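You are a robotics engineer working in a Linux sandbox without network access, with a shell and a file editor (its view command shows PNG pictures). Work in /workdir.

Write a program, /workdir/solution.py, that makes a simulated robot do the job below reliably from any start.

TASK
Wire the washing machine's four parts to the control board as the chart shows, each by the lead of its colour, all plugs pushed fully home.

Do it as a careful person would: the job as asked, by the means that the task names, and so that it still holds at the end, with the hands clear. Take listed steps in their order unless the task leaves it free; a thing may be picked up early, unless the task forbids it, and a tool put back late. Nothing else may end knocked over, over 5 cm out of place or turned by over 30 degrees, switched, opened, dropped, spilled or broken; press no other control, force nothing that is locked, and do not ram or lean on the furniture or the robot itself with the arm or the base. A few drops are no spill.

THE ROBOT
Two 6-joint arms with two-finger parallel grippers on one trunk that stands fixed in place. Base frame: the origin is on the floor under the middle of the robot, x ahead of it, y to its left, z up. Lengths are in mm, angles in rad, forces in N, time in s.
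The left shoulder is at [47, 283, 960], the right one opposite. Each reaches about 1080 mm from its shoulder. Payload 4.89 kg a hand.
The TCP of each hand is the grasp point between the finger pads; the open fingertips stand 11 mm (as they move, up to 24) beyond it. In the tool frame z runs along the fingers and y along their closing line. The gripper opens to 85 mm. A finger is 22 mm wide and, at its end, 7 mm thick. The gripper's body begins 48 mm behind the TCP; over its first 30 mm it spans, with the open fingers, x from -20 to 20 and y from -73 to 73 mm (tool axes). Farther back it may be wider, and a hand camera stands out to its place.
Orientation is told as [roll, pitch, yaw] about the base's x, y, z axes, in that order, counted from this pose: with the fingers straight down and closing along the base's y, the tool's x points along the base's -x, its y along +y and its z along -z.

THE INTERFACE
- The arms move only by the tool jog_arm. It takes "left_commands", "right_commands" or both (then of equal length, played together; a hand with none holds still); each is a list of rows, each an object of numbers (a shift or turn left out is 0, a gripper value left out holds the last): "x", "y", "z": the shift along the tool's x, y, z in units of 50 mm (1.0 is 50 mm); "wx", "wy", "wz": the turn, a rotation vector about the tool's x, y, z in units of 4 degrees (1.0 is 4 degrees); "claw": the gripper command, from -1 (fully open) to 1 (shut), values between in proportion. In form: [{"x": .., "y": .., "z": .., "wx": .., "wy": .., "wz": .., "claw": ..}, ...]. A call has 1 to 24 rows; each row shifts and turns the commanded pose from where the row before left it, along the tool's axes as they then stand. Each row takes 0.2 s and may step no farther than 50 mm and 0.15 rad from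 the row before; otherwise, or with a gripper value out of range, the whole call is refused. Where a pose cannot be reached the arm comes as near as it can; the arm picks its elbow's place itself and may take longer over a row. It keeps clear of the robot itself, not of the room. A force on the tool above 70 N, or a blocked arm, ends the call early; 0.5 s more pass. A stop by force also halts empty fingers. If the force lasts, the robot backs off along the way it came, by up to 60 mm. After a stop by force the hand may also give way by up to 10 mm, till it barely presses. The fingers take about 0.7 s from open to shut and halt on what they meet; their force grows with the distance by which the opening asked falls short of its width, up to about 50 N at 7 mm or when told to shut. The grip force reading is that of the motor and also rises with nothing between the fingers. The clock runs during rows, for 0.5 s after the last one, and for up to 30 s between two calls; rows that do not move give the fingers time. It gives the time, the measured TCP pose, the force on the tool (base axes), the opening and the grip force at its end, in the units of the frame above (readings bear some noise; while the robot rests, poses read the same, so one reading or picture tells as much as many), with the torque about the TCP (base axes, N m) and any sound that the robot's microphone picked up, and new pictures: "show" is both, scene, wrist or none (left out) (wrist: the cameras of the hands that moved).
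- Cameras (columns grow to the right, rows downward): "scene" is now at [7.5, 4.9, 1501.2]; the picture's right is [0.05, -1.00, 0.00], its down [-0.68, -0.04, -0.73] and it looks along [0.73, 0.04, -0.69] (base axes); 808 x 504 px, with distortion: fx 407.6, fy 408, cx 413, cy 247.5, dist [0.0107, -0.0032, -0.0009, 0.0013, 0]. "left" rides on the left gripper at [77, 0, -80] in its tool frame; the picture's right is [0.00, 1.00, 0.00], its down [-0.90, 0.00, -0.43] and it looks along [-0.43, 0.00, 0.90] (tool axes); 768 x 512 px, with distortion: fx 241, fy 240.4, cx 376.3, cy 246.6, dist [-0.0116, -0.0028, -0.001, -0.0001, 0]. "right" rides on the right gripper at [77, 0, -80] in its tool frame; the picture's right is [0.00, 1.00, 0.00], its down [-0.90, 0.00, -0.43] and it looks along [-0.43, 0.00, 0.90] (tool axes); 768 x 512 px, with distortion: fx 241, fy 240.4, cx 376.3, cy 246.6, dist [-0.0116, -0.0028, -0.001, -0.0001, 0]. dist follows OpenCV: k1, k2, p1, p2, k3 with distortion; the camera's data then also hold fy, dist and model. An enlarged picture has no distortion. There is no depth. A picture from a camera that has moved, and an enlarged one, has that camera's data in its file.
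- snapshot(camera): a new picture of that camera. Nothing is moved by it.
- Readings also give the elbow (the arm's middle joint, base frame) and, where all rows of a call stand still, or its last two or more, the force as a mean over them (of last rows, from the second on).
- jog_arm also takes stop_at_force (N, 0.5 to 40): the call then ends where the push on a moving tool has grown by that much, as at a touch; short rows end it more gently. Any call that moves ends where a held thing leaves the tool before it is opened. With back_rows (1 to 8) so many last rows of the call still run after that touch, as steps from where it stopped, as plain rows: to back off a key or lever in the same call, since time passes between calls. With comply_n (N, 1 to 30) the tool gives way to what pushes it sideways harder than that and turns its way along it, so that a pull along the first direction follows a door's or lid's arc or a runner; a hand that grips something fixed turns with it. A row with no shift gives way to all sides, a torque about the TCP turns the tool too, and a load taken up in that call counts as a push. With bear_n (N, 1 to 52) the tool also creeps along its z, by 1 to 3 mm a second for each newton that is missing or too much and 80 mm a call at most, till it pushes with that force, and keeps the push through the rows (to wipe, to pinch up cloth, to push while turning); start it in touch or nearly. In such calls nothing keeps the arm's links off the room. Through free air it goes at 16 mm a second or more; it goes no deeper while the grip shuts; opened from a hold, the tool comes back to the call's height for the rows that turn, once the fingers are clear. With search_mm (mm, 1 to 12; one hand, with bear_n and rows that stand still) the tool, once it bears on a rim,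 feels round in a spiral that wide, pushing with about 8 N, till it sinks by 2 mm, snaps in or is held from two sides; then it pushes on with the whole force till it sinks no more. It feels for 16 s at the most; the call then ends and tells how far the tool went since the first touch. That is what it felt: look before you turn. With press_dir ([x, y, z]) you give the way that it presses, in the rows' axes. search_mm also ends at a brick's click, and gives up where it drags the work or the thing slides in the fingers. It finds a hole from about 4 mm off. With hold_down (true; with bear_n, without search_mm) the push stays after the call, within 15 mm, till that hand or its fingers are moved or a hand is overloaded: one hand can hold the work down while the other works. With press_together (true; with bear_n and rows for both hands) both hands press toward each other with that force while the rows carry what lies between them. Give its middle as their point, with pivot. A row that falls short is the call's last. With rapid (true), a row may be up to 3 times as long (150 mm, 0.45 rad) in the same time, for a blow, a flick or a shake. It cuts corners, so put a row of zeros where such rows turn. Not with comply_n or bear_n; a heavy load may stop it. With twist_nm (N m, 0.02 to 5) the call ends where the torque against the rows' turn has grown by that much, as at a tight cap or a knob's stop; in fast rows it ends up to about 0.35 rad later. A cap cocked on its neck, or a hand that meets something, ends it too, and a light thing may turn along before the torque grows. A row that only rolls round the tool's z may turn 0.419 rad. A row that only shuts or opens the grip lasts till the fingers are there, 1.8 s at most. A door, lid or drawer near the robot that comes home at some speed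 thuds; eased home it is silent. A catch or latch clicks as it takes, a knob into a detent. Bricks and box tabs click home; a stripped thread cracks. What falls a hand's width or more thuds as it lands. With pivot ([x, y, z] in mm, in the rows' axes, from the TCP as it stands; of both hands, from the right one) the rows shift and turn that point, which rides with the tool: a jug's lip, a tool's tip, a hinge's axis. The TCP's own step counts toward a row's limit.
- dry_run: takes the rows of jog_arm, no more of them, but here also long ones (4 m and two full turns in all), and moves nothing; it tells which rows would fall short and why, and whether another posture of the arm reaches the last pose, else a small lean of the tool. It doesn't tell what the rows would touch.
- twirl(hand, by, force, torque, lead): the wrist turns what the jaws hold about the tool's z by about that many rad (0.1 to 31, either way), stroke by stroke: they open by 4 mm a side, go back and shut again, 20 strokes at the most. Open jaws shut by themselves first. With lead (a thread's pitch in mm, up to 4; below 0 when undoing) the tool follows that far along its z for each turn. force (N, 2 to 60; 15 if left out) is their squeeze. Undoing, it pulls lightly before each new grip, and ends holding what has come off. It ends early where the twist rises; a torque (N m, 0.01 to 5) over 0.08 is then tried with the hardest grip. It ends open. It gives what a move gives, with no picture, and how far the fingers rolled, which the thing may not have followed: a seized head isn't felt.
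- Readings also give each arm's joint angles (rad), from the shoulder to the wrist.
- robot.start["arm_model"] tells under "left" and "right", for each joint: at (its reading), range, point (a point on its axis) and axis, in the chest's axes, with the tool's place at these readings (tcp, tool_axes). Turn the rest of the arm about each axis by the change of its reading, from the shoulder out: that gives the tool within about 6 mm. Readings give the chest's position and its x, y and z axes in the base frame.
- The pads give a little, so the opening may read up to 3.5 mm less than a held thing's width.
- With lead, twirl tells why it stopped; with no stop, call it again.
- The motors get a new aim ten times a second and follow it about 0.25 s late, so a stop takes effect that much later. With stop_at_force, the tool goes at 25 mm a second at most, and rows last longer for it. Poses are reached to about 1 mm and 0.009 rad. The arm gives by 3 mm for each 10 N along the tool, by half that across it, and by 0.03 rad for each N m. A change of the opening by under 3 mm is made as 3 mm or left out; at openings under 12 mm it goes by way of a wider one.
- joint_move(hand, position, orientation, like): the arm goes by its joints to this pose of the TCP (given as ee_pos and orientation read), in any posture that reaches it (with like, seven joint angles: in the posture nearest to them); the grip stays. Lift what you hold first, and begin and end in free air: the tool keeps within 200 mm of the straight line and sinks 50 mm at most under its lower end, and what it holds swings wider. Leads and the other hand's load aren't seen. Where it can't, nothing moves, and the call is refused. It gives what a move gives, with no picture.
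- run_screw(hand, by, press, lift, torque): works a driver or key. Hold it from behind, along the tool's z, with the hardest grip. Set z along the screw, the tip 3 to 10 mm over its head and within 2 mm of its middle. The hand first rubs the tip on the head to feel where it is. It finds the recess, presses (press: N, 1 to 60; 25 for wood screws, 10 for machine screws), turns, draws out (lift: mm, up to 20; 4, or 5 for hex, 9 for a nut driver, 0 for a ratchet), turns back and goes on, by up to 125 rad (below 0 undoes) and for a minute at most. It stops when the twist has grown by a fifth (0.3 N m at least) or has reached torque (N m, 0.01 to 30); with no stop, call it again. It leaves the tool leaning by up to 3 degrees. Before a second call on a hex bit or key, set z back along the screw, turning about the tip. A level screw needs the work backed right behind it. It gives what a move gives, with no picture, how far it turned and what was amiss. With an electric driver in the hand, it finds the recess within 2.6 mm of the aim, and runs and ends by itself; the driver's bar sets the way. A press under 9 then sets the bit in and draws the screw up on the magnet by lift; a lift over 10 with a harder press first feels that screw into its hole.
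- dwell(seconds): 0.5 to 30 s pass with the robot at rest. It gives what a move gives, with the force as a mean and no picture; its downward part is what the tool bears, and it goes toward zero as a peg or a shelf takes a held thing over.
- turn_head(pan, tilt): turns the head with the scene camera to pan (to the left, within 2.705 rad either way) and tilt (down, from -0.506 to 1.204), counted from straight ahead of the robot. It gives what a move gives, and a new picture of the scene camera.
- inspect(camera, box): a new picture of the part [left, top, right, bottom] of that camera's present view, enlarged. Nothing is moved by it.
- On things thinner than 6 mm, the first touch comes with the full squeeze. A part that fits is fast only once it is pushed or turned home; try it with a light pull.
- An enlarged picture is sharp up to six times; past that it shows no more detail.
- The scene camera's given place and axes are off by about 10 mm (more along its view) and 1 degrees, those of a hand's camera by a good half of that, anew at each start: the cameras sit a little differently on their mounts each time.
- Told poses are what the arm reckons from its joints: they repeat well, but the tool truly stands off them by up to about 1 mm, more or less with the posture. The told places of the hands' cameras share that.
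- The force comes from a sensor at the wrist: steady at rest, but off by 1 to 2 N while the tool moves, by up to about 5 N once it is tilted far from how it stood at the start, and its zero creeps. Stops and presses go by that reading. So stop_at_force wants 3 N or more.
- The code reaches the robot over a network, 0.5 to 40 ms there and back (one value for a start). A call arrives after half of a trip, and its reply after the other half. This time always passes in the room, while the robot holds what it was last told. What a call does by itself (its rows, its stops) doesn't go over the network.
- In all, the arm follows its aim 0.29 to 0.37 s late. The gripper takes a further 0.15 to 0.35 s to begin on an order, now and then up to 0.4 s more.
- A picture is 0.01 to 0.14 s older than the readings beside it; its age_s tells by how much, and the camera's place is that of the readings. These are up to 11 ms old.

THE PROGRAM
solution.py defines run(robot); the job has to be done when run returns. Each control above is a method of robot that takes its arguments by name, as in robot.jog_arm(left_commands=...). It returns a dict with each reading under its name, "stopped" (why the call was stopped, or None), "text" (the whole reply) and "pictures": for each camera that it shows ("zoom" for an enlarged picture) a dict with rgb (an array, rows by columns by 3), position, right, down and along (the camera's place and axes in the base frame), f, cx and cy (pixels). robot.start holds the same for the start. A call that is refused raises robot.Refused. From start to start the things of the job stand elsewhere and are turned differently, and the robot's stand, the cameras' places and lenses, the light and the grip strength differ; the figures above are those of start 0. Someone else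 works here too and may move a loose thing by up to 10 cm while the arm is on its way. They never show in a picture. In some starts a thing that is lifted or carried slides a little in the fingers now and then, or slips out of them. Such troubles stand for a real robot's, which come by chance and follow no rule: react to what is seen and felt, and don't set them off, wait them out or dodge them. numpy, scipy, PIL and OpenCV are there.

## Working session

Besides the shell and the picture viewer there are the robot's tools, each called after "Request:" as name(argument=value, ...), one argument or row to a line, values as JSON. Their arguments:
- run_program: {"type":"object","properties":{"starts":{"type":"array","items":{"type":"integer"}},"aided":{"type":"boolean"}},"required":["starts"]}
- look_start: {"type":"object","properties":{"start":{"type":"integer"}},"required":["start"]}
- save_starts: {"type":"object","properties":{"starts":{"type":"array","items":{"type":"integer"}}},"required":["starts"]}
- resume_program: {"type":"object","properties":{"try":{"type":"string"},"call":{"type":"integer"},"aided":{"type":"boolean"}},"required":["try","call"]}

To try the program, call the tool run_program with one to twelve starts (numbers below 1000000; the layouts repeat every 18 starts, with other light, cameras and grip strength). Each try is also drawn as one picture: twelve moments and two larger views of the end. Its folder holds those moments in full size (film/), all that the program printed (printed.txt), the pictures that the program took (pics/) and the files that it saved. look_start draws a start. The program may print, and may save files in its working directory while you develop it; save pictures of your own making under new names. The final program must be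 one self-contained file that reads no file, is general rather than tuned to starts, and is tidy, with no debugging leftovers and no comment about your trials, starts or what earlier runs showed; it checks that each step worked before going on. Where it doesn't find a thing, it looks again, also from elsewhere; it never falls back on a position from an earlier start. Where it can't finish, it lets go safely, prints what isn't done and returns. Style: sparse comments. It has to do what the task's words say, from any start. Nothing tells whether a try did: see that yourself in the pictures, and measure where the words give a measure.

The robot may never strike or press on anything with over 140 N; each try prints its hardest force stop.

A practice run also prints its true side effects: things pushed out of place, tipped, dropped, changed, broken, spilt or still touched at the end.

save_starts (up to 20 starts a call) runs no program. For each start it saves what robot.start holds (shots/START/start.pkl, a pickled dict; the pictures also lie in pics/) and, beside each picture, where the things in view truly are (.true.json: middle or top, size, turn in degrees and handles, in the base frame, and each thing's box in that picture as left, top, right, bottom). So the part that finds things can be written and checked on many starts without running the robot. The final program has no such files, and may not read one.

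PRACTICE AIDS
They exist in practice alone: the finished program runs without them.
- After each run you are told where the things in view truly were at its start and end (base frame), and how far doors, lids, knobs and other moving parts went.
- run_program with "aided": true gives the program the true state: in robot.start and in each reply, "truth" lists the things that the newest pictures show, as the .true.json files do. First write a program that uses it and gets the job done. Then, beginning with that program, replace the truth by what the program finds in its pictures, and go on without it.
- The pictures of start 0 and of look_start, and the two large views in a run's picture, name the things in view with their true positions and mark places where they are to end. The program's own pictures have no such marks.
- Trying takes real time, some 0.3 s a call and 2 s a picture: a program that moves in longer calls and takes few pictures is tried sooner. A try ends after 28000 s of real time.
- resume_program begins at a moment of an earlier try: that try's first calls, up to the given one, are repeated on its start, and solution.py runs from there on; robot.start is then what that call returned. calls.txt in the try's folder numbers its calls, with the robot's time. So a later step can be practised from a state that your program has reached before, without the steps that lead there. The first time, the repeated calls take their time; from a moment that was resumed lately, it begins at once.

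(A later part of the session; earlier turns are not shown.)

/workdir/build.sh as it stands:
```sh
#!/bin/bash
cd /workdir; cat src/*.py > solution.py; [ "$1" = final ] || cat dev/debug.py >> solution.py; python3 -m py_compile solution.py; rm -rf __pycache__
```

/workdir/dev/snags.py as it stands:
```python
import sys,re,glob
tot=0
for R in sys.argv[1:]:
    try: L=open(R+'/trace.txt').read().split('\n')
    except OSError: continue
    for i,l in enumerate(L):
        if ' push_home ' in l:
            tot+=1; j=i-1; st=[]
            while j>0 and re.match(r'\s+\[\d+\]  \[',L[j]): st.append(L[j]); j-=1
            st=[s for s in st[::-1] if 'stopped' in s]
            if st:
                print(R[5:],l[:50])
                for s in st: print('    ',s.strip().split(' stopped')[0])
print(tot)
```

Request:
run_program(
  starts=[120,121,122,123,124,125,126,128,137,146,155,130],
)

```text
start 120: the program ran to its end; ended at 817 s after 317 calls; force stops 0; side effects: none; picture: runs/046_start120/film.png
truly, at the start (base frame, mm): red lead middle [757.0, -273.0, 743.0]; red plug middle [766.0, -97.0, 747.0], turned -3.0 degrees; red plug middle [749.0, -449.0, 747.0], turned 177.0 degrees; blue lead middle [659.0, 228.0, 743.0]; blue plug middle [673.0, 404.0, 747.0], turned -5.0 degrees; blue plug middle [644.0, 52.0, 747.0], turned 175.0 degrees; yellow lead middle [733.0, -209.0, 743.0]; yellow plug middle [756.0, -34.0, 747.0], turned -7.0 degrees; yellow plug middle [710.0, -384.0, 747.0], turned 173.0 degrees; green lead middle [717.0, 132.0, 743.0]; green plug middle [724.0, 308.0, 747.0], turned -2.0 degrees; green plug middle [709.0, -45.0, 747.0], turned 178.0 degrees
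truly, at the end (base frame, mm): red lead middle [836.0, 141.0, 861.0]; red plug middle [840.0, 265.0, 796.0], turned 0.0 degrees; red plug middle [840.0, 14.0, 796.0], turned -180.0 degrees; blue lead middle [883.0, 71.0, 850.0]; blue plug middle [840.0, 160.0, 796.0], turned 0.0 degrees; blue plug middle [840.0, -34.0, 796.0], turned -180.0 degrees; yellow lead middle [821.0, -64.0, 838.0]; yellow plug middle [840.0, 62.0, 796.0], turned 0.0 degrees; yellow plug middle [840.0, -180.0, 796.0], turned 180.0 degrees; green lead middle [866.0, -163.0, 852.0]; green plug middle [840.0, -82.0, 796.0], turned 180.0 degrees; green plug middle [840.0, -280.0, 796.0], turned -180.0 degrees
all four leads are wired

start 121: the program ran to its end; ended at 860 s after 345 calls; force stops 0; side effects: none; picture: runs/046_start121/film.png
truly, at the start (base frame, mm): red lead middle [753.0, -234.0, 743.0]; red plug middle [751.0, -57.0, 747.0], turned 1.0 degrees; red plug middle [755.0, -410.0, 747.0], turned -179.0 degrees; blue lead middle [671.0, 241.0, 743.0]; blue plug middle [660.0, 417.0, 747.0], turned 3.0 degrees; blue plug middle [681.0, 64.0, 747.0], turned -177.0 degrees; yellow lead middle [664.0, -210.0, 743.0]; yellow plug middle [676.0, -34.0, 747.0], turned -4.0 degrees; yellow plug middle [652.0, -386.0, 747.0], turned 176.0 degrees; green lead middle [754.0, 214.0, 743.0]; green plug middle [762.0, 391.0, 747.0], turned -3.0 degrees; green plug middle [745.0, 38.0, 747.0], turned 177.0 degrees
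truly, at the end (base frame, mm): red lead middle [850.0, 141.0, 861.0]; red plug middle [840.0, 265.0, 796.0], turned 0.0 degrees; red plug middle [840.0, 14.0, 796.0], turned 180.0 degrees; blue lead middle [885.0, 74.0, 840.0]; blue plug middle [840.0, 160.0, 796.0], turned 0.0 degrees; blue plug middle [839.0, -34.0, 796.0], turned 180.0 degrees; yellow lead middle [835.0, -63.0, 866.0]; yellow plug middle [840.0, 62.0, 796.0], turned 0.0 degrees; yellow plug middle [840.0, -180.0, 796.0], turned -180.0 degrees; green lead middle [841.0, -190.0, 878.0]; green plug middle [840.0, -82.0, 796.0], turned 0.0 degrees; green plug middle [840.0, -281.0, 796.0], turned 180.0 degrees
the blue plug hasn't found its socket
all four leads are wired

start 122: the program ran to its end; ended at 917 s after 358 calls; force stops 0; side effects: none; picture: runs/046_start122/film.png
truly, at the start (base frame, mm): red lead middle [758.0, -339.0, 743.0]; red plug middle [736.0, -164.0, 747.0], turned 7.0 degrees; red plug middle [781.0, -514.0, 747.0], turned -173.0 degrees; blue lead middle [795.0, 260.0, 748.0]; blue plug middle [831.0, 432.0, 747.0], turned -12.0 degrees; blue plug middle [759.0, 87.0, 747.0], turned 168.0 degrees; yellow lead middle [685.0, -330.0, 743.0]; yellow plug middle [675.0, -154.0, 747.0], turned 3.0 degrees; yellow plug middle [695.0, -506.0, 747.0], turned -177.0 degrees; green lead middle [690.0, 103.0, 743.0]; green plug middle [702.0, 279.0, 747.0], turned -4.0 degrees; green plug middle [677.0, -73.0, 747.0], turned 176.0 degrees
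truly, at the end (base frame, mm): red lead middle [860.0, 93.0, 854.0]; red plug middle [840.0, 215.0, 796.0], turned 0.0 degrees; red plug middle [840.0, -36.0, 796.0], turned -180.0 degrees; blue lead middle [837.0, 20.0, 877.0]; blue plug middle [840.0, 110.0, 796.0], turned -1.0 degrees; blue plug middle [840.0, -84.0, 796.0], turned -180.0 degrees; yellow lead middle [851.0, -113.0, 868.0]; yellow plug middle [840.0, 11.0, 796.0], turned 0.0 degrees; yellow plug middle [840.0, -230.0, 796.0], turned 180.0 degrees; green lead middle [858.0, -221.0, 872.0]; green plug middle [840.0, -132.0, 796.0], turned 0.0 degrees; green plug middle [840.0, -330.0, 796.0], turned 180.0 degrees
all four leads are wired

start 123: the program ran to its end; ended at 1084 s after 426 calls; force stops 0; side effects: none; picture: runs/046_start123/film.png
truly, at the start (base frame, mm): red lead middle [720.0, -213.0, 744.0]; red plug middle [723.0, -38.0, 747.0], turned 0.0 degrees; red plug middle [732.0, -384.0, 748.0], turned -168.0 degrees; blue lead middle [672.0, 216.0, 743.0]; blue plug middle [685.0, 392.0, 747.0], turned -4.0 degrees; blue plug middle [660.0, 40.0, 747.0], turned 176.0 degrees; yellow lead middle [695.0, -290.0, 744.0]; yellow plug middle [701.0, -114.0, 747.0], turned -2.0 degrees; yellow plug middle [690.0, -465.0, 747.0], turned 178.0 degrees; green lead middle [757.0, 254.0, 743.0]; green plug middle [784.0, 428.0, 747.0], turned -9.0 degrees; green plug middle [730.0, 79.0, 747.0], turned 171.0 degrees
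truly, at the end (base frame, mm): red lead middle [852.0, 142.0, 861.0]; red plug middle [840.0, 265.0, 796.0], turned 0.0 degrees; red plug middle [840.0, 14.0, 796.0], turned 180.0 degrees; blue lead middle [887.0, 71.0, 837.0]; blue plug middle [840.0, 160.0, 796.0], turned 1.0 degrees; blue plug middle [840.0, -34.0, 796.0], turned 180.0 degrees; yellow lead middle [838.0, -63.0, 867.0]; yellow plug middle [840.0, 62.0, 796.0], turned 0.0 degrees; yellow plug middle [840.0, -180.0, 796.0], turned 180.0 degrees; green lead middle [864.0, -163.0, 853.0]; green plug middle [840.0, -82.0, 796.0], turned 180.0 degrees; green plug middle [840.0, -280.0, 796.0], turned 180.0 degrees
all four leads are wired

start 124: the program ran to its end; ended at 856 s after 333 calls; force stops 0; side effects: none; picture: runs/046_start124/film.png
truly, at the start (base frame, mm): red lead middle [755.0, -151.0, 743.0]; red plug middle [721.0, 23.0, 747.0], turned 11.0 degrees; red plug middle [788.0, -324.0, 747.0], turned -169.0 degrees; blue lead middle [771.0, 389.0, 743.0]; blue plug middle [782.0, 565.0, 747.0], turned -4.0 degrees; blue plug middle [760.0, 213.0, 747.0], turned 176.0 degrees; yellow lead middle [694.0, -65.0, 743.0]; yellow plug middle [705.0, 111.0, 747.0], turned -4.0 degrees; yellow plug middle [686.0, -241.0, 747.0], turned 177.0 degrees; green lead middle [687.0, 222.0, 743.0]; green plug middle [717.0, 395.0, 747.0], turned -10.0 degrees; green plug middle [655.0, 48.0, 747.0], turned 170.0 degrees
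truly, at the end (base frame, mm): red lead middle [855.0, 242.0, 856.0]; red plug middle [840.0, 365.0, 796.0], turned 0.0 degrees; red plug middle [840.0, 114.0, 796.0], turned 180.0 degrees; blue lead middle [855.0, 165.0, 877.0]; blue plug middle [840.0, 260.0, 796.0], turned -1.0 degrees; blue plug middle [840.0, 66.0, 796.0], turned 180.0 degrees; yellow lead middle [829.0, 43.0, 865.0]; yellow plug middle [840.0, 162.0, 796.0], turned -1.0 degrees; yellow plug middle [840.0, -80.0, 796.0], turned -180.0 degrees; green lead middle [838.0, -99.0, 857.0]; green plug middle [840.0, 18.0, 796.0], turned 0.0 degrees; green plug middle [840.0, -181.0, 796.0], turned 180.0 degrees
all four leads are wired

start 125: the program ran to its end; ended at 872 s after 340 calls; force stops 0; side effects: none; picture: runs/046_start125/film.png
truly, at the start (base frame, mm): red lead middle [762.0, -283.0, 743.0]; red plug middle [764.0, -107.0, 747.0], turned -1.0 degrees; red plug middle [760.0, -459.0, 747.0], turned 179.0 degrees; blue lead middle [647.0, 208.0, 743.0]; blue plug middle [656.0, 384.0, 747.0], turned -3.0 degrees; blue plug middle [638.0, 31.0, 747.0], turned 177.0 degrees; yellow lead middle [737.0, -222.0, 743.0]; yellow plug middle [750.0, -46.0, 747.0], turned -4.0 degrees; yellow plug middle [725.0, -398.0, 747.0], turned 176.0 degrees; green lead middle [701.0, 189.0, 743.0]; green plug middle [719.0, 364.0, 747.0], turned -6.0 degrees; green plug middle [681.0, 13.0, 747.0], turned 174.0 degrees
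truly, at the end (base frame, mm): red lead middle [839.0, 142.0, 861.0]; red plug middle [840.0, 265.0, 796.0], turned 0.0 degrees; red plug middle [840.0, 14.0, 796.0], turned -180.0 degrees; blue lead middle [848.0, 61.0, 830.0]; blue plug middle [840.0, 160.0, 796.0], turned 0.0 degrees; blue plug middle [840.0, -34.0, 796.0], turned -180.0 degrees; yellow lead middle [847.0, -60.0, 868.0]; yellow plug middle [840.0, 61.0, 796.0], turned 0.0 degrees; yellow plug middle [840.0, -180.0, 796.0], turned -180.0 degrees; green lead middle [862.0, -187.0, 870.0]; green plug middle [840.0, -82.0, 796.0], turned 0.0 degrees; green plug middle [840.0, -280.0, 796.0], turned -180.0 degrees
all four leads are wired

start 126: the program ran to its end; ended at 880 s after 340 calls; force stops 0; side effects: none; picture: runs/046_start126/film.png
truly, at the start (base frame, mm): red lead middle [753.0, -239.0, 743.0]; red plug middle [736.0, -63.0, 747.0], turned 6.0 degrees; red plug middle [771.0, -414.0, 747.0], turned -174.0 degrees; blue lead middle [753.0, 346.0, 744.0]; blue plug middle [758.0, 524.0, 747.0], turned 1.0 degrees; blue plug middle [767.0, 171.0, 747.0], turned -179.0 degrees; yellow lead middle [660.0, -119.0, 743.0]; yellow plug middle [640.0, 57.0, 747.0], turned 6.0 degrees; yellow plug middle [679.0, -294.0, 747.0], turned -174.0 degrees; green lead middle [724.0, 189.0, 743.0]; green plug middle [764.0, 361.0, 747.0], turned -13.0 degrees; green plug middle [684.0, 17.0, 747.0], turned 167.0 degrees
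truly, at the end (base frame, mm): red lead middle [855.0, 191.0, 857.0]; red plug middle [840.0, 315.0, 796.0], turned 0.0 degrees; red plug middle [840.0, 64.0, 796.0], turned 180.0 degrees; blue lead middle [834.0, 114.0, 879.0]; blue plug middle [840.0, 210.0, 796.0], turned 0.0 degrees; blue plug middle [840.0, 16.0, 796.0], turned 180.0 degrees; yellow lead middle [822.0, -16.0, 860.0]; yellow plug middle [840.0, 112.0, 796.0], turned 1.0 degrees; yellow plug middle [840.0, -130.0, 796.0], turned -180.0 degrees; green lead middle [834.0, -140.0, 810.0]; green plug middle [840.0, -32.0, 796.0], turned 0.0 degrees; green plug middle [840.0, -230.0, 796.0], turned -179.0 degrees
all four leads are wired

start 128: the program ran to its end; ended at 972 s after 375 calls; force stops 0; side effects: none; picture: runs/046_start128/film.png
truly, at the start (base frame, mm): red lead middle [789.0, -375.0, 743.0]; red plug middle [750.0, -202.0, 747.0], turned 15.0 degrees; red plug middle [839.0, -543.0, 747.0], turned -165.0 degrees; blue lead middle [658.0, 144.0, 743.0]; blue plug middle [669.0, 320.0, 747.0], turned -4.0 degrees; blue plug middle [647.0, -33.0, 747.0], turned 176.0 degrees; yellow lead middle [678.0, -309.0, 743.0]; yellow plug middle [705.0, -135.0, 747.0], turned -9.0 degrees; yellow plug middle [651.0, -484.0, 747.0], turned 171.0 degrees; green lead middle [664.0, 59.0, 744.0]; green plug middle [655.0, 235.0, 747.0], turned -2.0 degrees; green plug middle [643.0, -118.0, 747.0], turned 178.0 degrees
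truly, at the end (base frame, mm): red lead middle [831.0, 41.0, 861.0]; red plug middle [840.0, 165.0, 796.0], turned 0.0 degrees; red plug middle [840.0, -86.0, 796.0], turned -180.0 degrees; blue lead middle [884.0, -26.0, 844.0]; blue plug middle [840.0, 60.0, 796.0], turned 0.0 degrees; blue plug middle [840.0, -134.0, 796.0], turned 180.0 degrees; yellow lead middle [819.0, -163.0, 841.0]; yellow plug middle [840.0, -38.0, 796.0], turned 0.0 degrees; yellow plug middle [840.0, -280.0, 796.0], turned -180.0 degrees; green lead middle [862.0, -287.0, 874.0]; green plug middle [840.0, -182.0, 796.0], turned 0.0 degrees; green plug middle [840.0, -380.0, 796.0], turned 180.0 degrees
all four leads are wired

start 137: the program ran to its end; ended at 1102 s after 427 calls; force stops 0; side effects: none; picture: runs/046_start137/film.png
truly, at the start (base frame, mm): red lead middle [723.0, -253.0, 743.0]; red plug middle [723.0, -78.0, 747.0], turned 1.0 degrees; red plug middle [724.0, -427.0, 747.0], turned -178.0 degrees; blue lead middle [682.0, 233.0, 744.0]; blue plug middle [682.0, 409.0, 747.0], turned -1.0 degrees; blue plug middle [673.0, 56.0, 748.0], turned 172.0 degrees; yellow lead middle [713.0, -277.0, 744.0]; yellow plug middle [662.0, -105.0, 747.0], turned 9.0 degrees; yellow plug middle [772.0, -445.0, 747.0], turned -166.0 degrees; green lead middle [681.0, 156.0, 743.0]; green plug middle [715.0, 329.0, 747.0], turned -11.0 degrees; green plug middle [647.0, -16.0, 747.0], turned 170.0 degrees
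truly, at the end (base frame, mm): red lead middle [856.0, 142.0, 858.0]; red plug middle [840.0, 265.0, 796.0], turned 0.0 degrees; red plug middle [840.0, 14.0, 796.0], turned 180.0 degrees; blue lead middle [848.0, 71.0, 878.0]; blue plug middle [840.0, 160.0, 796.0], turned 0.0 degrees; blue plug middle [840.0, -34.0, 796.0], turned 180.0 degrees; yellow lead middle [826.0, -65.0, 864.0]; yellow plug middle [840.0, 62.0, 796.0], turned 0.0 degrees; yellow plug middle [840.0, -181.0, 796.0], turned 180.0 degrees; green lead middle [793.0, -186.0, 801.0]; green plug middle [839.0, -83.0, 796.0], turned 0.0 degrees; green plug middle [839.0, -280.0, 796.0], turned 180.0 degrees
the green plug hasn't found its socket
all four leads are wired

start 146: the program ran to its end; ended at 974 s after 389 calls; force stops 0; side effects: none; picture: runs/046_start146/film.png
truly, at the start (base frame, mm): red lead middle [789.0, -375.0, 743.0]; red plug middle [750.0, -202.0, 747.0], turned 15.0 degrees; red plug middle [839.0, -543.0, 747.0], turned -165.0 degrees; blue lead middle [658.0, 144.0, 743.0]; blue plug middle [669.0, 320.0, 747.0], turned -4.0 degrees; blue plug middle [647.0, -33.0, 747.0], turned 176.0 degrees; yellow lead middle [678.0, -309.0, 743.0]; yellow plug middle [705.0, -135.0, 747.0], turned -9.0 degrees; yellow plug middle [651.0, -484.0, 747.0], turned 171.0 degrees; green lead middle [664.0, 59.0, 744.0]; green plug middle [655.0, 235.0, 747.0], turned -2.0 degrees; green plug middle [643.0, -118.0, 747.0], turned 178.0 degrees
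truly, at the end (base frame, mm): red lead middle [831.0, 41.0, 860.0]; red plug middle [840.0, 165.0, 796.0], turned 0.0 degrees; red plug middle [840.0, -86.0, 796.0], turned -180.0 degrees; blue lead middle [883.0, -27.0, 849.0]; blue plug middle [840.0, 60.0, 796.0], turned 0.0 degrees; blue plug middle [840.0, -134.0, 796.0], turned 180.0 degrees; yellow lead middle [820.0, -163.0, 849.0]; yellow plug middle [840.0, -38.0, 796.0], turned 0.0 degrees; yellow plug middle [840.0, -280.0, 796.0], turned 180.0 degrees; green lead middle [862.0, -287.0, 873.0]; green plug middle [840.0, -182.0, 796.0], turned 0.0 degrees; green plug middle [840.0, -380.0, 796.0], turned 180.0 degrees
all four leads are wired

start 155: the program ran to its end; ended at 1014 s after 402 calls; force stops 0; side effects: none; picture: runs/046_start155/film.png
truly, at the start (base frame, mm): red lead middle [723.0, -253.0, 743.0]; red plug middle [723.0, -78.0, 747.0], turned 1.0 degrees; red plug middle [724.0, -427.0, 747.0], turned -178.0 degrees; blue lead middle [682.0, 233.0, 744.0]; blue plug middle [682.0, 409.0, 747.0], turned -1.0 degrees; blue plug middle [673.0, 56.0, 748.0], turned 172.0 degrees; yellow lead middle [713.0, -277.0, 744.0]; yellow plug middle [662.0, -105.0, 747.0], turned 9.0 degrees; yellow plug middle [772.0, -445.0, 747.0], turned -166.0 degrees; green lead middle [681.0, 156.0, 743.0]; green plug middle [715.0, 329.0, 747.0], turned -11.0 degrees; green plug middle [647.0, -16.0, 747.0], turned 170.0 degrees
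truly, at the end (base frame, mm): red lead middle [853.0, 141.0, 859.0]; red plug middle [840.0, 265.0, 796.0], turned 0.0 degrees; red plug middle [840.0, 14.0, 796.0], turned 180.0 degrees; blue lead middle [848.0, 70.0, 878.0]; blue plug middle [840.0, 160.0, 796.0], turned 0.0 degrees; blue plug middle [840.0, -34.0, 796.0], turned 180.0 degrees; yellow lead middle [825.0, -66.0, 864.0]; yellow plug middle [840.0, 62.0, 796.0], turned -1.0 degrees; yellow plug middle [840.0, -181.0, 796.0], turned -179.0 degrees; green lead middle [790.0, -188.0, 806.0]; green plug middle [839.0, -83.0, 796.0], turned 0.0 degrees; green plug middle [839.0, -280.0, 796.0], turned 180.0 degrees
all four leads are wired

start 130: the program ran to its end; ended at 975 s after 382 calls; force stops 0; side effects: none; picture: runs/046_start130/film.png
truly, at the start (base frame, mm): red lead middle [784.0, -266.0, 743.0]; red plug middle [753.0, -92.0, 747.0], turned 10.0 degrees; red plug middle [816.0, -439.0, 747.0], turned -170.0 degrees; blue lead middle [741.0, 272.0, 743.0]; blue plug middle [805.0, 437.0, 747.0], turned -21.0 degrees; blue plug middle [677.0, 108.0, 747.0], turned 159.0 degrees; yellow lead middle [715.0, -313.0, 743.0]; yellow plug middle [670.0, -142.0, 747.0], turned 15.0 degrees; yellow plug middle [760.0, -484.0, 747.0], turned -165.0 degrees; green lead middle [712.0, 131.0, 744.0]; green plug middle [712.0, 308.0, 748.0], turned -1.0 degrees; green plug middle [712.0, -45.0, 747.0], turned 180.0 degrees
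truly, at the end (base frame, mm): red lead middle [855.0, 142.0, 856.0]; red plug middle [840.0, 265.0, 796.0], turned 0.0 degrees; red plug middle [840.0, 14.0, 796.0], turned 180.0 degrees; blue lead middle [842.0, 66.0, 880.0]; blue plug middle [840.0, 160.0, 796.0], turned 0.0 degrees; blue plug middle [840.0, -34.0, 796.0], turned -180.0 degrees; yellow lead middle [817.0, -64.0, 850.0]; yellow plug middle [840.0, 62.0, 796.0], turned 0.0 degrees; yellow plug middle [840.0, -180.0, 796.0], turned -180.0 degrees; green lead middle [801.0, -190.0, 826.0]; green plug middle [840.0, -82.0, 796.0], turned 0.0 degrees; green plug middle [839.0, -280.0, 796.0], turned -180.0 degrees
the plug has slipped out of the fingers
all four leads are wired
```

```bash
cd /workdir && ./build.sh final; python3 dev/snags.py runs/046*; python3 dev/sum.py runs/046_start121 runs/046_start137 runs/046_start155 | cut -c1-330
```

```text
046_start130 [362 920s] push_home  -> 6 snap True
     [360]  [ 724.6 -215.2  793. ] F [2.9 0.4 3.1] o 27.2
046_start137 [407 1046s] push_home  -> 6 snap True
     [405]  [ 742.1 -217.1  790.5] F [ 4.6  1.1 -1.6] o 28.0
046_start155 [382 958s] push_home  -> 6 snap True
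     [380]  [ 762.1 -216.8  791.5] F [0.6 1.9 0.1] o 26.7
96
== runs/046_start121 PRINT all four leads are wired
@38 b (-159,78,8|-86,0,0)0.70 4.9 r40w18 4 la0.87 o18.0 mg0.90 e8False[-95.7, -2.1] mg0.90 e8False[-95.7, -2.1] PUTBACK !! the blue plug hasn't found its socket
@64 b (-130,-81,9|-82,-8,0)0.75 4.0 r58w18 4 la0.86 o18.0 mg0.82 e-7 b30 <snap>
@91 b (-152,223,8|124,-0,0)0.69 3.2 l58w18 1 la0.82 o18.0 mg0.73 STOP@109 e-6 b30 <snap>
@118 r (-88,-48,7|91,0,-1)0.74 4.3 l15w18 (-130,320,8|93,-0,0) la0.74 o18.0
@140 r (-111,-22,8|-88,0,0)0.75 2.7 r52w18 3 la0.87 o18.0 mg0.90 e-8 b30 <snap>
@168 r (-116,288,8|115,-0,0)0.70 1.5 l58w18 0 la0.84 o18.0 mg0.82 e-6 b30 <snap>
@195 g (-95,51,8|-93,0,1)0.65 5.4 r15w18 (-160,-320,8|-95,-0,0) la0.74 o18.0
@217 g (-135,23,8|85,0,-0)0.66 5.1 l52w18 5 la0.74 o18.0 mg0.82 STOP@236 e-7 b30 <snap>
@245 g (-144,-310,8|-129,0,-0)0.69 1.6 r58w18 7 la0.82 o18.0 mg0.86 e-7 b30 <snap>
@272 y (-163,-26,8|86,0,-0)0.79 1.3 l40w18 2 la0.83 o18.0 mg0.71 STOP@292 b20 STOP@293(it sank and bears again, or is held from) e-8 b30 <snap>
@301 y (-150,-171,8|-130,-3,0)0.76 0.4 r52w18 6 la0.89 o18.0 mg0.79 e-8 b30 <snap> g0:0.27,0.25 g1:0.46,0.45 g2:0.32,0.35 g3:-0.04,0.10 g4:0.49,0.20 g5:0.38,0.10 g6:0.47,0.15 g7:0.57,0.25 !! all four leads are wired
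== runs/046_start137 PRINT all four leads are wired
@38 y (-69,-432,8|-76,0,0)0.74 1.3 r15w18 (-172,-443,8|-100,-0,0) UNCROSS la0.85 o17.8
@57 r (-117,-70,8|91,0,-1)0.76 6.2 l15w18 (-100,280,8|90,-0,0) la0.74 o17.8
@79 r (-101,-63,8|-92,0,1)0.75 4.5 r46w18 3 la0.90 o17.8 mg0.79 e-7 b30 <snap>
@106 r (-85,297,8|107,-0,-0)0.69 3.0 l58w18 0 la0.76 o17.8 mg0.84 e-7 b30 <snap>
@134 b (-166,69,8|-98,-0,0)0.71 7.2 l15w18 (-228,82,8|-118,-0,0) UNCROSS la0.78 o17.8
@153 g (-192,-4,8|-100,0,1)0.70 6.3 r15w18 (-130,-360,8|-89,-0,0) la0.78 o17.8
@173 g (-130,-16,8|88,-0,-1)0.70 4.2 l40w18 5 la0.81 o17.8 tip4 mg0.81 e8False[-95.2, 2.1] tip4 mg0.80 e8False[-95.2, 2.1] PUTBACK !! the green plug hasn't found its socket
@200 g (-159,1,10|99,-7,-0)0.71 4.6 l46w18 5 la0.70 o17.8 mg0.83 e-7 b30 <snap>
@229 g (-116,-330,8|-122,-0,-0)0.69 3.1 r58w18 7 la0.85 o17.8 mg0.87 e-7 b30 <snap>
@256 b (-228,81,8|-116,-0,0)0.68 4.1 l15w18 (-130,-80,8|-101,-0,0) la0.80 o17.8
@277 b (-129,-82,8|-98,0,1)0.73 2.3 r52w18 4 la0.87 o17.8 mg0.87 e-7 b30 <snap>
@305 b (-124,238,8|117,-0,0)0.65 1.6 l58w18 1 la0.82 o17.8 mg0.86[1.7, -0.1, 1.3] e-6 b30 <snap>
@332 y (-175,-100,8|97,0,-1)0.73 2.2 l15w18 (-160,120,8|96,-0,0) la0.71 o17.8
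@354 y (-160,121,8|98,0,-0)0.68 0.7 l58w18 2 la0.75 o17.8 mg0.87 e-7 b30 <snap>
@382 y (-131,-182,8|-126,0,-0)0.77 0.5 r46w18 6 la0.89 o17.8 mg0.88 e-8 b30 <snap> STOP@405 g0:0.55,0.00 g1:0.38,0.30 g2:0.48,0.00 g3:0.57,0.10 g4:0.74,0.30 g5:0.57,0.00 g6:0.64,0.20 g7:0.44,0.00 !! all four leads are wired
== runs/046_start155 PRINT all four leads are wired
@38 y (-68,-432,8|-76,0,0)0.70 1.4 r15w18 (-172,-443,8|-100,-0,0) UNCROSS la0.81 o18.1
@57 r (-117,-69,8|91,0,-1)0.70 6.2 l15w18 (-100,280,8|90,-0,0) la0.79[-0.2, -1.7] o18.1
@79 r (-101,-62,8|-92,0,1)0.67 4.5 r46w18 3 la0.82 o18.1 mg0.82 e-7 b30 <snap>
@106 r (-84,293,8|107,-0,-0)0.70 3.0 l58w18 0 la0.82 o18.1 mg0.70 STOP@125 e-4 b30 b38 <snap>
@135 b (-166,68,8|-98,-0,0)0.71 7.2 l15w18 (-227,82,8|-118,-0,0) UNCROSS la0.80 o18.1
@154 g (-192,-3,8|-100,-0,1)0.65 6.4 r15w18 (-130,-360,8|-89,-0,0) la0.71 o18.1
@174 g (-130,-18,8|88,0,-1)0.65 4.3 l40w18 5 la0.78 o18.1 mg0.80 e-7 b30 <snap>
@203 g (-111,-334,7|-121,0,-0)0.67 3.1 r58w18 7 la0.82 o18.1 mg0.84 e-8 b30 <snap>
@230 b (-226,81,8|-116,0,0)0.73 4.1 l15w18 (-130,-80,8|-101,-0,0) la0.80 o18.1
@251 b (-127,-83,8|-96,0,-0)0.67 2.3 r52w18 4 la0.82 o18.1 mg0.86 e-8True[-0.1, 1.7] b30 <snap>
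@279 b (-124,235,8|117,-0,0)0.70 1.7 l58w18 1 la0.81 o18.1 mg0.68 STOP@297 e-5 b30 <snap>
@306 y (-176,-99,8|97,-0,-1)0.68 2.2 l15w18 (-160,120,8|95,-0,0) la0.77 o18.1
@328 y (-160,122,8|98,0,-0)0.70 0.7 l58w18 2 la0.81 o18.1 mg0.68 STOP@347 b20 STOP@348(it sank and bears again, or is held from) e-6 b30 <snap>
@357 y (-137,-182,8|-127,0,-1)0.72 0.5 r46w18 6 la0.86 o18.1 mg0.78 e-8 b30 <snap> STOP@380 g0:0.00,0.10 g1:0.55,0.50 g2:-0.11,0.10 g3:0.11,0.20 g4:-0.42,0.00 g5:-0.03,0.00 g6:-0.02,0.15 g7:-0.04,0.00 !! all four leads are wired
```

```bash
cd /workdir && ./build.sh final && cp solution.py /tmp/final_v11.py && md5sum solution.py && grep -c '_trace\|trace.txt' solution.py
```

```text
e47b4d3809840a5c4973c16accc85858  solution.py
0
```

Request:
run_program(
  starts=[180,181,182,183,184,185,186,187,188,189,190,191],
)

```text
start 180: the program ran to its end; ended at 919 s after 358 calls; force stops 0; side effects: none; picture: runs/047_start180/film.png
truly, at the start (base frame, mm): red lead middle [753.0, -239.0, 743.0]; red plug middle [736.0, -63.0, 747.0], turned 6.0 degrees; red plug middle [771.0, -414.0, 747.0], turned -174.0 degrees; blue lead middle [753.0, 346.0, 744.0]; blue plug middle [758.0, 524.0, 747.0], turned 1.0 degrees; blue plug middle [767.0, 171.0, 747.0], turned -179.0 degrees; yellow lead middle [660.0, -119.0, 743.0]; yellow plug middle [640.0, 57.0, 747.0], turned 6.0 degrees; yellow plug middle [679.0, -294.0, 747.0], turned -174.0 degrees; green lead middle [724.0, 189.0, 743.0]; green plug middle [764.0, 361.0, 747.0], turned -13.0 degrees; green plug middle [684.0, 17.0, 747.0], turned 167.0 degrees
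truly, at the end (base frame, mm): red lead middle [837.0, 190.0, 862.0]; red plug middle [840.0, 315.0, 796.0], turned 0.0 degrees; red plug middle [840.0, 64.0, 796.0], turned -179.0 degrees; blue lead middle [873.0, 118.0, 867.0]; blue plug middle [840.0, 210.0, 796.0], turned 0.0 degrees; blue plug middle [840.0, 16.0, 796.0], turned 180.0 degrees; yellow lead middle [832.0, -12.0, 862.0]; yellow plug middle [840.0, 112.0, 796.0], turned 0.0 degrees; yellow plug middle [840.0, -130.0, 796.0], turned 180.0 degrees; green lead middle [835.0, -140.0, 810.0]; green plug middle [840.0, -32.0, 796.0], turned 0.0 degrees; green plug middle [840.0, -230.0, 796.0], turned -180.0 degrees
the plug has slipped out of the fingers
all four leads are wired

start 181: the program ran to its end; ended at 1039 s after 401 calls; force stops 0; side effects: none; picture: runs/047_start181/film.png
truly, at the start (base frame, mm): red lead middle [824.0, -335.0, 743.0]; red plug middle [804.0, -159.0, 747.0], turned 7.0 degrees; red plug middle [845.0, -510.0, 747.0], turned -173.0 degrees; blue lead middle [703.0, 118.0, 743.0]; blue plug middle [691.0, 294.0, 747.0], turned 4.0 degrees; blue plug middle [715.0, -58.0, 747.0], turned -176.0 degrees; yellow lead middle [749.0, -405.0, 743.0]; yellow plug middle [706.0, -234.0, 747.0], turned 14.0 degrees; yellow plug middle [793.0, -576.0, 747.0], turned -166.0 degrees; green lead middle [823.0, 170.0, 743.0]; green plug middle [843.0, 346.0, 747.0], turned -5.0 degrees; green plug middle [811.0, -6.0, 747.0], turned 175.0 degrees
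truly, at the end (base frame, mm): red lead middle [902.0, 42.0, 861.0]; red plug middle [890.0, 165.0, 796.0], turned 0.0 degrees; red plug middle [890.0, -86.0, 796.0], turned -180.0 degrees; blue lead middle [932.0, -42.0, 854.0]; blue plug middle [890.0, 60.0, 796.0], turned 0.0 degrees; blue plug middle [890.0, -134.0, 796.0], turned -180.0 degrees; yellow lead middle [886.0, -161.0, 867.0]; yellow plug middle [890.0, -38.0, 796.0], turned 0.0 degrees; yellow plug middle [890.0, -280.0, 796.0], turned -180.0 degrees; green lead middle [890.0, -291.0, 877.0]; green plug middle [890.0, -182.0, 796.0], turned 0.0 degrees; green plug middle [890.0, -380.0, 796.0], turned -180.0 degrees
the blue plug hasn't found its socket
the plug has slipped out of the fingers
all four leads are wired

start 182: the program ran to its end; ended at 985 s after 376 calls; force stops 0; side effects: none; picture: runs/047_start182/film.png
truly, at the start (base frame, mm): red lead middle [789.0, -375.0, 743.0]; red plug middle [750.0, -202.0, 747.0], turned 15.0 degrees; red plug middle [839.0, -543.0, 747.0], turned -165.0 degrees; blue lead middle [658.0, 144.0, 743.0]; blue plug middle [669.0, 320.0, 747.0], turned -4.0 degrees; blue plug middle [647.0, -33.0, 747.0], turned 176.0 degrees; yellow lead middle [678.0, -309.0, 743.0]; yellow plug middle [705.0, -135.0, 747.0], turned -9.0 degrees; yellow plug middle [651.0, -484.0, 747.0], turned 171.0 degrees; green lead middle [664.0, 59.0, 744.0]; green plug middle [655.0, 235.0, 747.0], turned -2.0 degrees; green plug middle [643.0, -118.0, 747.0], turned 178.0 degrees
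truly, at the end (base frame, mm): red lead middle [833.0, 41.0, 862.0]; red plug middle [840.0, 165.0, 796.0], turned 0.0 degrees; red plug middle [840.0, -86.0, 796.0], turned -180.0 degrees; blue lead middle [881.0, -26.0, 853.0]; blue plug middle [840.0, 60.0, 796.0], turned 1.0 degrees; blue plug middle [840.0, -134.0, 796.0], turned 180.0 degrees; yellow lead middle [826.0, -162.0, 855.0]; yellow plug middle [840.0, -38.0, 796.0], turned 0.0 degrees; yellow plug middle [840.0, -280.0, 796.0], turned 180.0 degrees; green lead middle [862.0, -287.0, 874.0]; green plug middle [840.0, -182.0, 796.0], turned 0.0 degrees; green plug middle [840.0, -380.0, 796.0], turned -180.0 degrees
all four leads are wired

start 183: the program ran to its end; ended at 1124 s after 436 calls; force stops 0; side effects: none; picture: runs/047_start183/film.png
truly, at the start (base frame, mm): red lead middle [742.0, -142.0, 743.0]; red plug middle [692.0, 27.0, 747.0], turned 13.0 degrees; red plug middle [771.0, -317.0, 747.0], turned -167.0 degrees; blue lead middle [738.0, 295.0, 743.0]; blue plug middle [748.0, 471.0, 747.0], turned -3.0 degrees; blue plug middle [728.0, 119.0, 747.0], turned 177.0 degrees; yellow lead middle [758.0, -254.0, 745.0]; yellow plug middle [723.0, -78.0, 747.0], turned 15.0 degrees; yellow plug middle [813.0, -420.0, 747.0], turned -165.0 degrees; green lead middle [784.0, 241.0, 743.0]; green plug middle [800.0, 416.0, 747.0], turned -5.0 degrees; green plug middle [768.0, 65.0, 747.0], turned 175.0 degrees
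truly, at the end (base frame, mm): red lead middle [900.0, 192.0, 862.0]; red plug middle [890.0, 315.0, 796.0], turned 0.0 degrees; red plug middle [890.0, 64.0, 796.0], turned -179.0 degrees; blue lead middle [915.0, 123.0, 869.0]; blue plug middle [890.0, 209.0, 796.0], turned 0.0 degrees; blue plug middle [889.0, 16.0, 796.0], turned 180.0 degrees; yellow lead middle [872.0, -5.0, 858.0]; yellow plug middle [890.0, -130.0, 796.0], turned 180.0 degrees; yellow plug middle [890.0, 112.0, 796.0], turned -179.0 degrees; green lead middle [900.0, -141.0, 877.0]; green plug middle [890.0, -32.0, 796.0], turned 0.0 degrees; green plug middle [890.0, -231.0, 796.0], turned 180.0 degrees
all four leads are wired

start 184: the program ran to its end; ended at 1468 s after 590 calls; force stops 0; side effects: none; picture: runs/047_start184/film.png
truly, at the start (base frame, mm): red lead middle [784.0, -266.0, 743.0]; red plug middle [753.0, -92.0, 747.0], turned 10.0 degrees; red plug middle [816.0, -439.0, 747.0], turned -170.0 degrees; blue lead middle [741.0, 272.0, 743.0]; blue plug middle [805.0, 437.0, 747.0], turned -21.0 degrees; blue plug middle [677.0, 108.0, 747.0], turned 159.0 degrees; yellow lead middle [715.0, -313.0, 743.0]; yellow plug middle [670.0, -142.0, 747.0], turned 15.0 degrees; yellow plug middle [760.0, -484.0, 747.0], turned -165.0 degrees; green lead middle [712.0, 131.0, 744.0]; green plug middle [712.0, 308.0, 748.0], turned -1.0 degrees; green plug middle [712.0, -45.0, 747.0], turned 180.0 degrees
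truly, at the end (base frame, mm): red lead middle [604.0, 413.0, 583.0]; red plug middle [614.0, 416.0, 762.0], turned -2.0 degrees; red plug middle [605.0, 412.0, 403.0], turned 178.0 degrees; blue lead middle [849.0, 66.0, 879.0]; blue plug middle [840.0, 160.0, 796.0], turned 0.0 degrees; blue plug middle [840.0, -34.0, 796.0], turned -180.0 degrees; yellow lead middle [826.0, -65.0, 864.0]; yellow plug middle [840.0, 62.0, 796.0], turned 0.0 degrees; yellow plug middle [840.0, -180.0, 796.0], turned -180.0 degrees; green lead middle [802.0, -187.0, 791.0]; green plug middle [839.0, -82.0, 796.0], turned 0.0 degrees; green plug middle [840.0, -280.0, 796.0], turned 180.0 degrees
the plug has slipped out of the fingers
the red plug can't be reached
no loose plug is in sight
the plug has slipped out of the fingers
the green plug can't be reached
the green plug can't be made out
the green plug can't be made out
the red plug can't be reached
no loose plug is in sight
the red plug can't be reached
no loose plug is in sight
not wired: red

start 185: the program ran to its end; ended at 863 s after 335 calls; force stops 0; side effects: none; picture: runs/047_start185/film.png
truly, at the start (base frame, mm): red lead middle [784.0, -269.0, 747.0]; red plug middle [757.0, -94.0, 747.0], turned 8.0 degrees; red plug middle [808.0, -444.0, 748.0], turned -172.0 degrees; blue lead middle [687.0, 142.0, 743.0]; blue plug middle [708.0, 317.0, 747.0], turned -7.0 degrees; blue plug middle [665.0, -33.0, 747.0], turned 173.0 degrees; yellow lead middle [760.0, -371.0, 743.0]; yellow plug middle [699.0, -206.0, 747.0], turned 20.0 degrees; yellow plug middle [821.0, -537.0, 747.0], turned -160.0 degrees; green lead middle [760.0, 199.0, 743.0]; green plug middle [754.0, 375.0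, 747.0], turned 2.0 degrees; green plug middle [767.0, 23.0, 747.0], turned -178.0 degrees
truly, at the end (base frame, mm): red lead middle [852.0, 86.0, 858.0]; red plug middle [840.0, 215.0, 796.0], turned 0.0 degrees; red plug middle [840.0, -36.0, 796.0], turned 180.0 degrees; blue lead middle [886.0, 22.0, 844.0]; blue plug middle [840.0, 110.0, 796.0], turned 0.0 degrees; blue plug middle [840.0, -84.0, 796.0], turned 180.0 degrees; yellow lead middle [838.0, -110.0, 868.0]; yellow plug middle [840.0, 12.0, 796.0], turned -1.0 degrees; yellow plug middle [840.0, -230.0, 796.0], turned -180.0 degrees; green lead middle [859.0, -221.0, 871.0]; green plug middle [840.0, -132.0, 796.0], turned 0.0 degrees; green plug middle [840.0, -330.0, 796.0], turned 180.0 degrees
all four leads are wired

start 186: the program ran to its end; ended at 933 s after 355 calls; force stops 0; side effects: none; picture: runs/047_start186/film.png
truly, at the start (base frame, mm): red lead middle [816.0, -323.0, 743.0]; red plug middle [795.0, -148.0, 747.0], turned 7.0 degrees; red plug middle [837.0, -498.0, 747.0], turned -173.0 degrees; blue lead middle [750.0, 214.0, 743.0]; blue plug middle [747.0, 390.0, 747.0], turned 1.0 degrees; blue plug middle [752.0, 37.0, 747.0], turned -179.0 degrees; yellow lead middle [714.0, -242.0, 743.0]; yellow plug middle [695.0, -66.0, 747.0], turned 6.0 degrees; yellow plug middle [733.0, -417.0, 747.0], turned -174.0 degrees; green lead middle [776.0, 66.0, 743.0]; green plug middle [786.0, 241.0, 747.0], turned -6.0 degrees; green plug middle [748.0, -110.0, 747.0], turned 174.0 degrees
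truly, at the end (base frame, mm): red lead middle [889.0, 91.0, 862.0]; red plug middle [890.0, 215.0, 796.0], turned 1.0 degrees; red plug middle [890.0, -36.0, 796.0], turned 180.0 degrees; blue lead middle [934.0, 24.0, 847.0]; blue plug middle [890.0, 110.0, 796.0], turned 0.0 degrees; blue plug middle [890.0, -84.0, 796.0], turned 180.0 degrees; yellow lead middle [880.0, -110.0, 861.0]; yellow plug middle [890.0, 12.0, 796.0], turned 0.0 degrees; yellow plug middle [890.0, -230.0, 796.0], turned 180.0 degrees; green lead middle [922.0, -217.0, 847.0]; green plug middle [890.0, -132.0, 796.0], turned 180.0 degrees; green plug middle [890.0, -330.0, 796.0], turned 180.0 degrees
all four leads are wired

start 187: the program ran to its end; ended at 981 s after 391 calls; force stops 0; side effects: none; picture: runs/047_start187/film.png
truly, at the start (base frame, mm): red lead middle [747.0, -240.0, 743.0]; red plug middle [738.0, -63.0, 747.0], turned 3.0 degrees; red plug middle [757.0, -416.0, 747.0], turned -177.0 degrees; blue lead middle [655.0, 205.0, 743.0]; blue plug middle [658.0, 381.0, 747.0], turned -1.0 degrees; blue plug middle [651.0, 28.0, 747.0], turned 179.0 degrees; yellow lead middle [676.0, -241.0, 743.0]; yellow plug middle [648.0, -66.0, 747.0], turned 9.0 degrees; yellow plug middle [704.0, -415.0, 747.0], turned -171.0 degrees; green lead middle [715.0, 239.0, 743.0]; green plug middle [708.0, 415.0, 747.0], turned 2.0 degrees; green plug middle [721.0, 63.0, 747.0], turned -178.0 degrees
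truly, at the end (base frame, mm): red lead middle [850.0, 142.0, 861.0]; red plug middle [840.0, 265.0, 796.0], turned -2.0 degrees; red plug middle [840.0, 14.0, 796.0], turned -180.0 degrees; blue lead middle [886.0, 72.0, 842.0]; blue plug middle [840.0, 160.0, 796.0], turned 0.0 degrees; blue plug middle [840.0, -34.0, 796.0], turned 180.0 degrees; yellow lead middle [836.0, -64.0, 866.0]; yellow plug middle [840.0, 62.0, 796.0], turned -1.0 degrees; yellow plug middle [840.0, -180.0, 796.0], turned 179.0 degrees; green lead middle [863.0, -163.0, 852.0]; green plug middle [840.0, -82.0, 796.0], turned 180.0 degrees; green plug middle [840.0, -280.0, 796.0], turned 180.0 degrees
the plug has slipped out of the fingers
all four leads are wired

start 188: the program ran to its end; ended at 1001 s after 386 calls; force stops 0; side effects: none; picture: runs/047_start188/film.png
truly, at the start (base frame, mm): red lead middle [735.0, -243.0, 743.0]; red plug middle [739.0, -66.0, 747.0], turned -1.0 degrees; red plug middle [732.0, -419.0, 747.0], turned 179.0 degrees; blue lead middle [659.0, 197.0, 743.0]; blue plug middle [639.0, 372.0, 747.0], turned 7.0 degrees; blue plug middle [679.0, 21.0, 747.0], turned -173.0 degrees; yellow lead middle [699.0, -237.0, 743.0]; yellow plug middle [700.0, -60.0, 747.0], turned 0.0 degrees; yellow plug middle [698.0, -413.0, 747.0], turned 180.0 degrees; green lead middle [764.0, 253.0, 743.0]; green plug middle [801.0, 426.0, 747.0], turned -11.0 degrees; green plug middle [735.0, 79.0, 747.0], turned 169.0 degrees
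truly, at the end (base frame, mm): red lead middle [856.0, 144.0, 859.0]; red plug middle [840.0, 265.0, 796.0], turned 0.0 degrees; red plug middle [840.0, 14.0, 796.0], turned 180.0 degrees; blue lead middle [884.0, 70.0, 851.0]; blue plug middle [840.0, 160.0, 796.0], turned 0.0 degrees; blue plug middle [840.0, -34.0, 796.0], turned 180.0 degrees; yellow lead middle [845.0, -62.0, 865.0]; yellow plug middle [840.0, 62.0, 796.0], turned 0.0 degrees; yellow plug middle [840.0, -180.0, 796.0], turned 180.0 degrees; green lead middle [820.0, -188.0, 874.0]; green plug middle [840.0, -82.0, 796.0], turned 0.0 degrees; green plug middle [840.0, -280.0, 796.0], turned -180.0 degrees
the plug has slipped out of the fingers
all four leads are wired

start 189: the program ran to its end; ended at 869 s after 337 calls; force stops 0; side effects: none; picture: runs/047_start189/film.png
truly, at the start (base frame, mm): red lead middle [754.0, -276.0, 743.0]; red plug middle [745.0, -100.0, 747.0], turned 3.0 degrees; red plug middle [763.0, -452.0, 747.0], turned -177.0 degrees; blue lead middle [640.0, 180.0, 743.0]; blue plug middle [641.0, 356.0, 747.0], turned 0.0 degrees; blue plug middle [640.0, 3.0, 747.0], turned 180.0 degrees; yellow lead middle [680.0, -173.0, 743.0]; yellow plug middle [688.0, 4.0, 747.0], turned -2.0 degrees; yellow plug middle [673.0, -349.0, 747.0], turned 178.0 degrees; green lead middle [766.0, 218.0, 743.0]; green plug middle [817.0, 388.0, 747.0], turned -13.0 degrees; green plug middle [740.0, 44.0, 747.0], turned 167.0 degrees
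truly, at the end (base frame, mm): red lead middle [855.0, 142.0, 860.0]; red plug middle [840.0, 265.0, 796.0], turned 0.0 degrees; red plug middle [840.0, 14.0, 796.0], turned -180.0 degrees; blue lead middle [883.0, 72.0, 850.0]; blue plug middle [840.0, 160.0, 796.0], turned 0.0 degrees; blue plug middle [840.0, -35.0, 796.0], turned 180.0 degrees; yellow lead middle [856.0, -62.0, 865.0]; yellow plug middle [840.0, 62.0, 796.0], turned 0.0 degrees; yellow plug middle [840.0, -180.0, 796.0], turned 180.0 degrees; green lead middle [852.0, -165.0, 848.0]; green plug middle [840.0, -83.0, 796.0], turned -180.0 degrees; green plug middle [840.0, -280.0, 796.0], turned 180.0 degrees
all four leads are wired

start 190: the program ran to its end; ended at 920 s after 355 calls; force stops 0; side effects: none; picture: runs/047_start190/film.png
truly, at the start (base frame, mm): red lead middle [787.0, -205.0, 743.0]; red plug middle [774.0, -29.0, 747.0], turned 4.0 degrees; red plug middle [800.0, -381.0, 747.0], turned -176.0 degrees; blue lead middle [727.0, 236.0, 743.0]; blue plug middle [757.0, 409.0, 747.0], turned -10.0 degrees; blue plug middle [696.0, 62.0, 747.0], turned 170.0 degrees; yellow lead middle [731.0, -276.0, 743.0]; yellow plug middle [724.0, -100.0, 747.0], turned 3.0 degrees; yellow plug middle [739.0, -452.0, 747.0], turned -177.0 degrees; green lead middle [823.0, 213.0, 743.0]; green plug middle [836.0, 390.0, 747.0], turned -3.0 degrees; green plug middle [817.0, 37.0, 747.0], turned 177.0 degrees
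truly, at the end (base frame, mm): red lead middle [902.0, 141.0, 861.0]; red plug middle [890.0, 264.0, 796.0], turned 0.0 degrees; red plug middle [890.0, 14.0, 796.0], turned 180.0 degrees; blue lead middle [935.0, 66.0, 827.0]; blue plug middle [890.0, 160.0, 796.0], turned 0.0 degrees; blue plug middle [889.0, -34.0, 796.0], turned 180.0 degrees; yellow lead middle [886.0, -62.0, 867.0]; yellow plug middle [890.0, 62.0, 796.0], turned 0.0 degrees; yellow plug middle [890.0, -180.0, 796.0], turned -180.0 degrees; green lead middle [915.0, -163.0, 854.0]; green plug middle [890.0, -82.0, 796.0], turned 180.0 degrees; green plug middle [890.0, -280.0, 796.0], turned 180.0 degrees
all four leads are wired

start 191: the program ran to its end; ended at 1030 s after 400 calls; force stops 0; side effects: none; picture: runs/047_start191/film.png
truly, at the start (base frame, mm): red lead middle [723.0, -253.0, 743.0]; red plug middle [723.0, -78.0, 747.0], turned 1.0 degrees; red plug middle [724.0, -427.0, 747.0], turned -178.0 degrees; blue lead middle [682.0, 233.0, 744.0]; blue plug middle [682.0, 409.0, 747.0], turned -1.0 degrees; blue plug middle [673.0, 56.0, 748.0], turned 172.0 degrees; yellow lead middle [713.0, -277.0, 744.0]; yellow plug middle [662.0, -105.0, 747.0], turned 9.0 degrees; yellow plug middle [772.0, -445.0, 747.0], turned -166.0 degrees; green lead middle [681.0, 156.0, 743.0]; green plug middle [715.0, 329.0, 747.0], turned -11.0 degrees; green plug middle [647.0, -16.0, 747.0], turned 170.0 degrees
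truly, at the end (base frame, mm): red lead middle [854.0, 141.0, 859.0]; red plug middle [840.0, 265.0, 796.0], turned -1.0 degrees; red plug middle [840.0, 14.0, 796.0], turned -180.0 degrees; blue lead middle [847.0, 71.0, 878.0]; blue plug middle [840.0, 160.0, 796.0], turned -1.0 degrees; blue plug middle [840.0, -34.0, 796.0], turned 180.0 degrees; yellow lead middle [825.0, -65.0, 864.0]; yellow plug middle [840.0, 62.0, 796.0], turned 0.0 degrees; yellow plug middle [840.0, -180.0, 796.0], turned 180.0 degrees; green lead middle [834.0, -190.0, 807.0]; green plug middle [840.0, -82.0, 796.0], turned 0.0 degrees; green plug middle [840.0, -280.0, 796.0], turned 180.0 degrees
all four leads are wired
```

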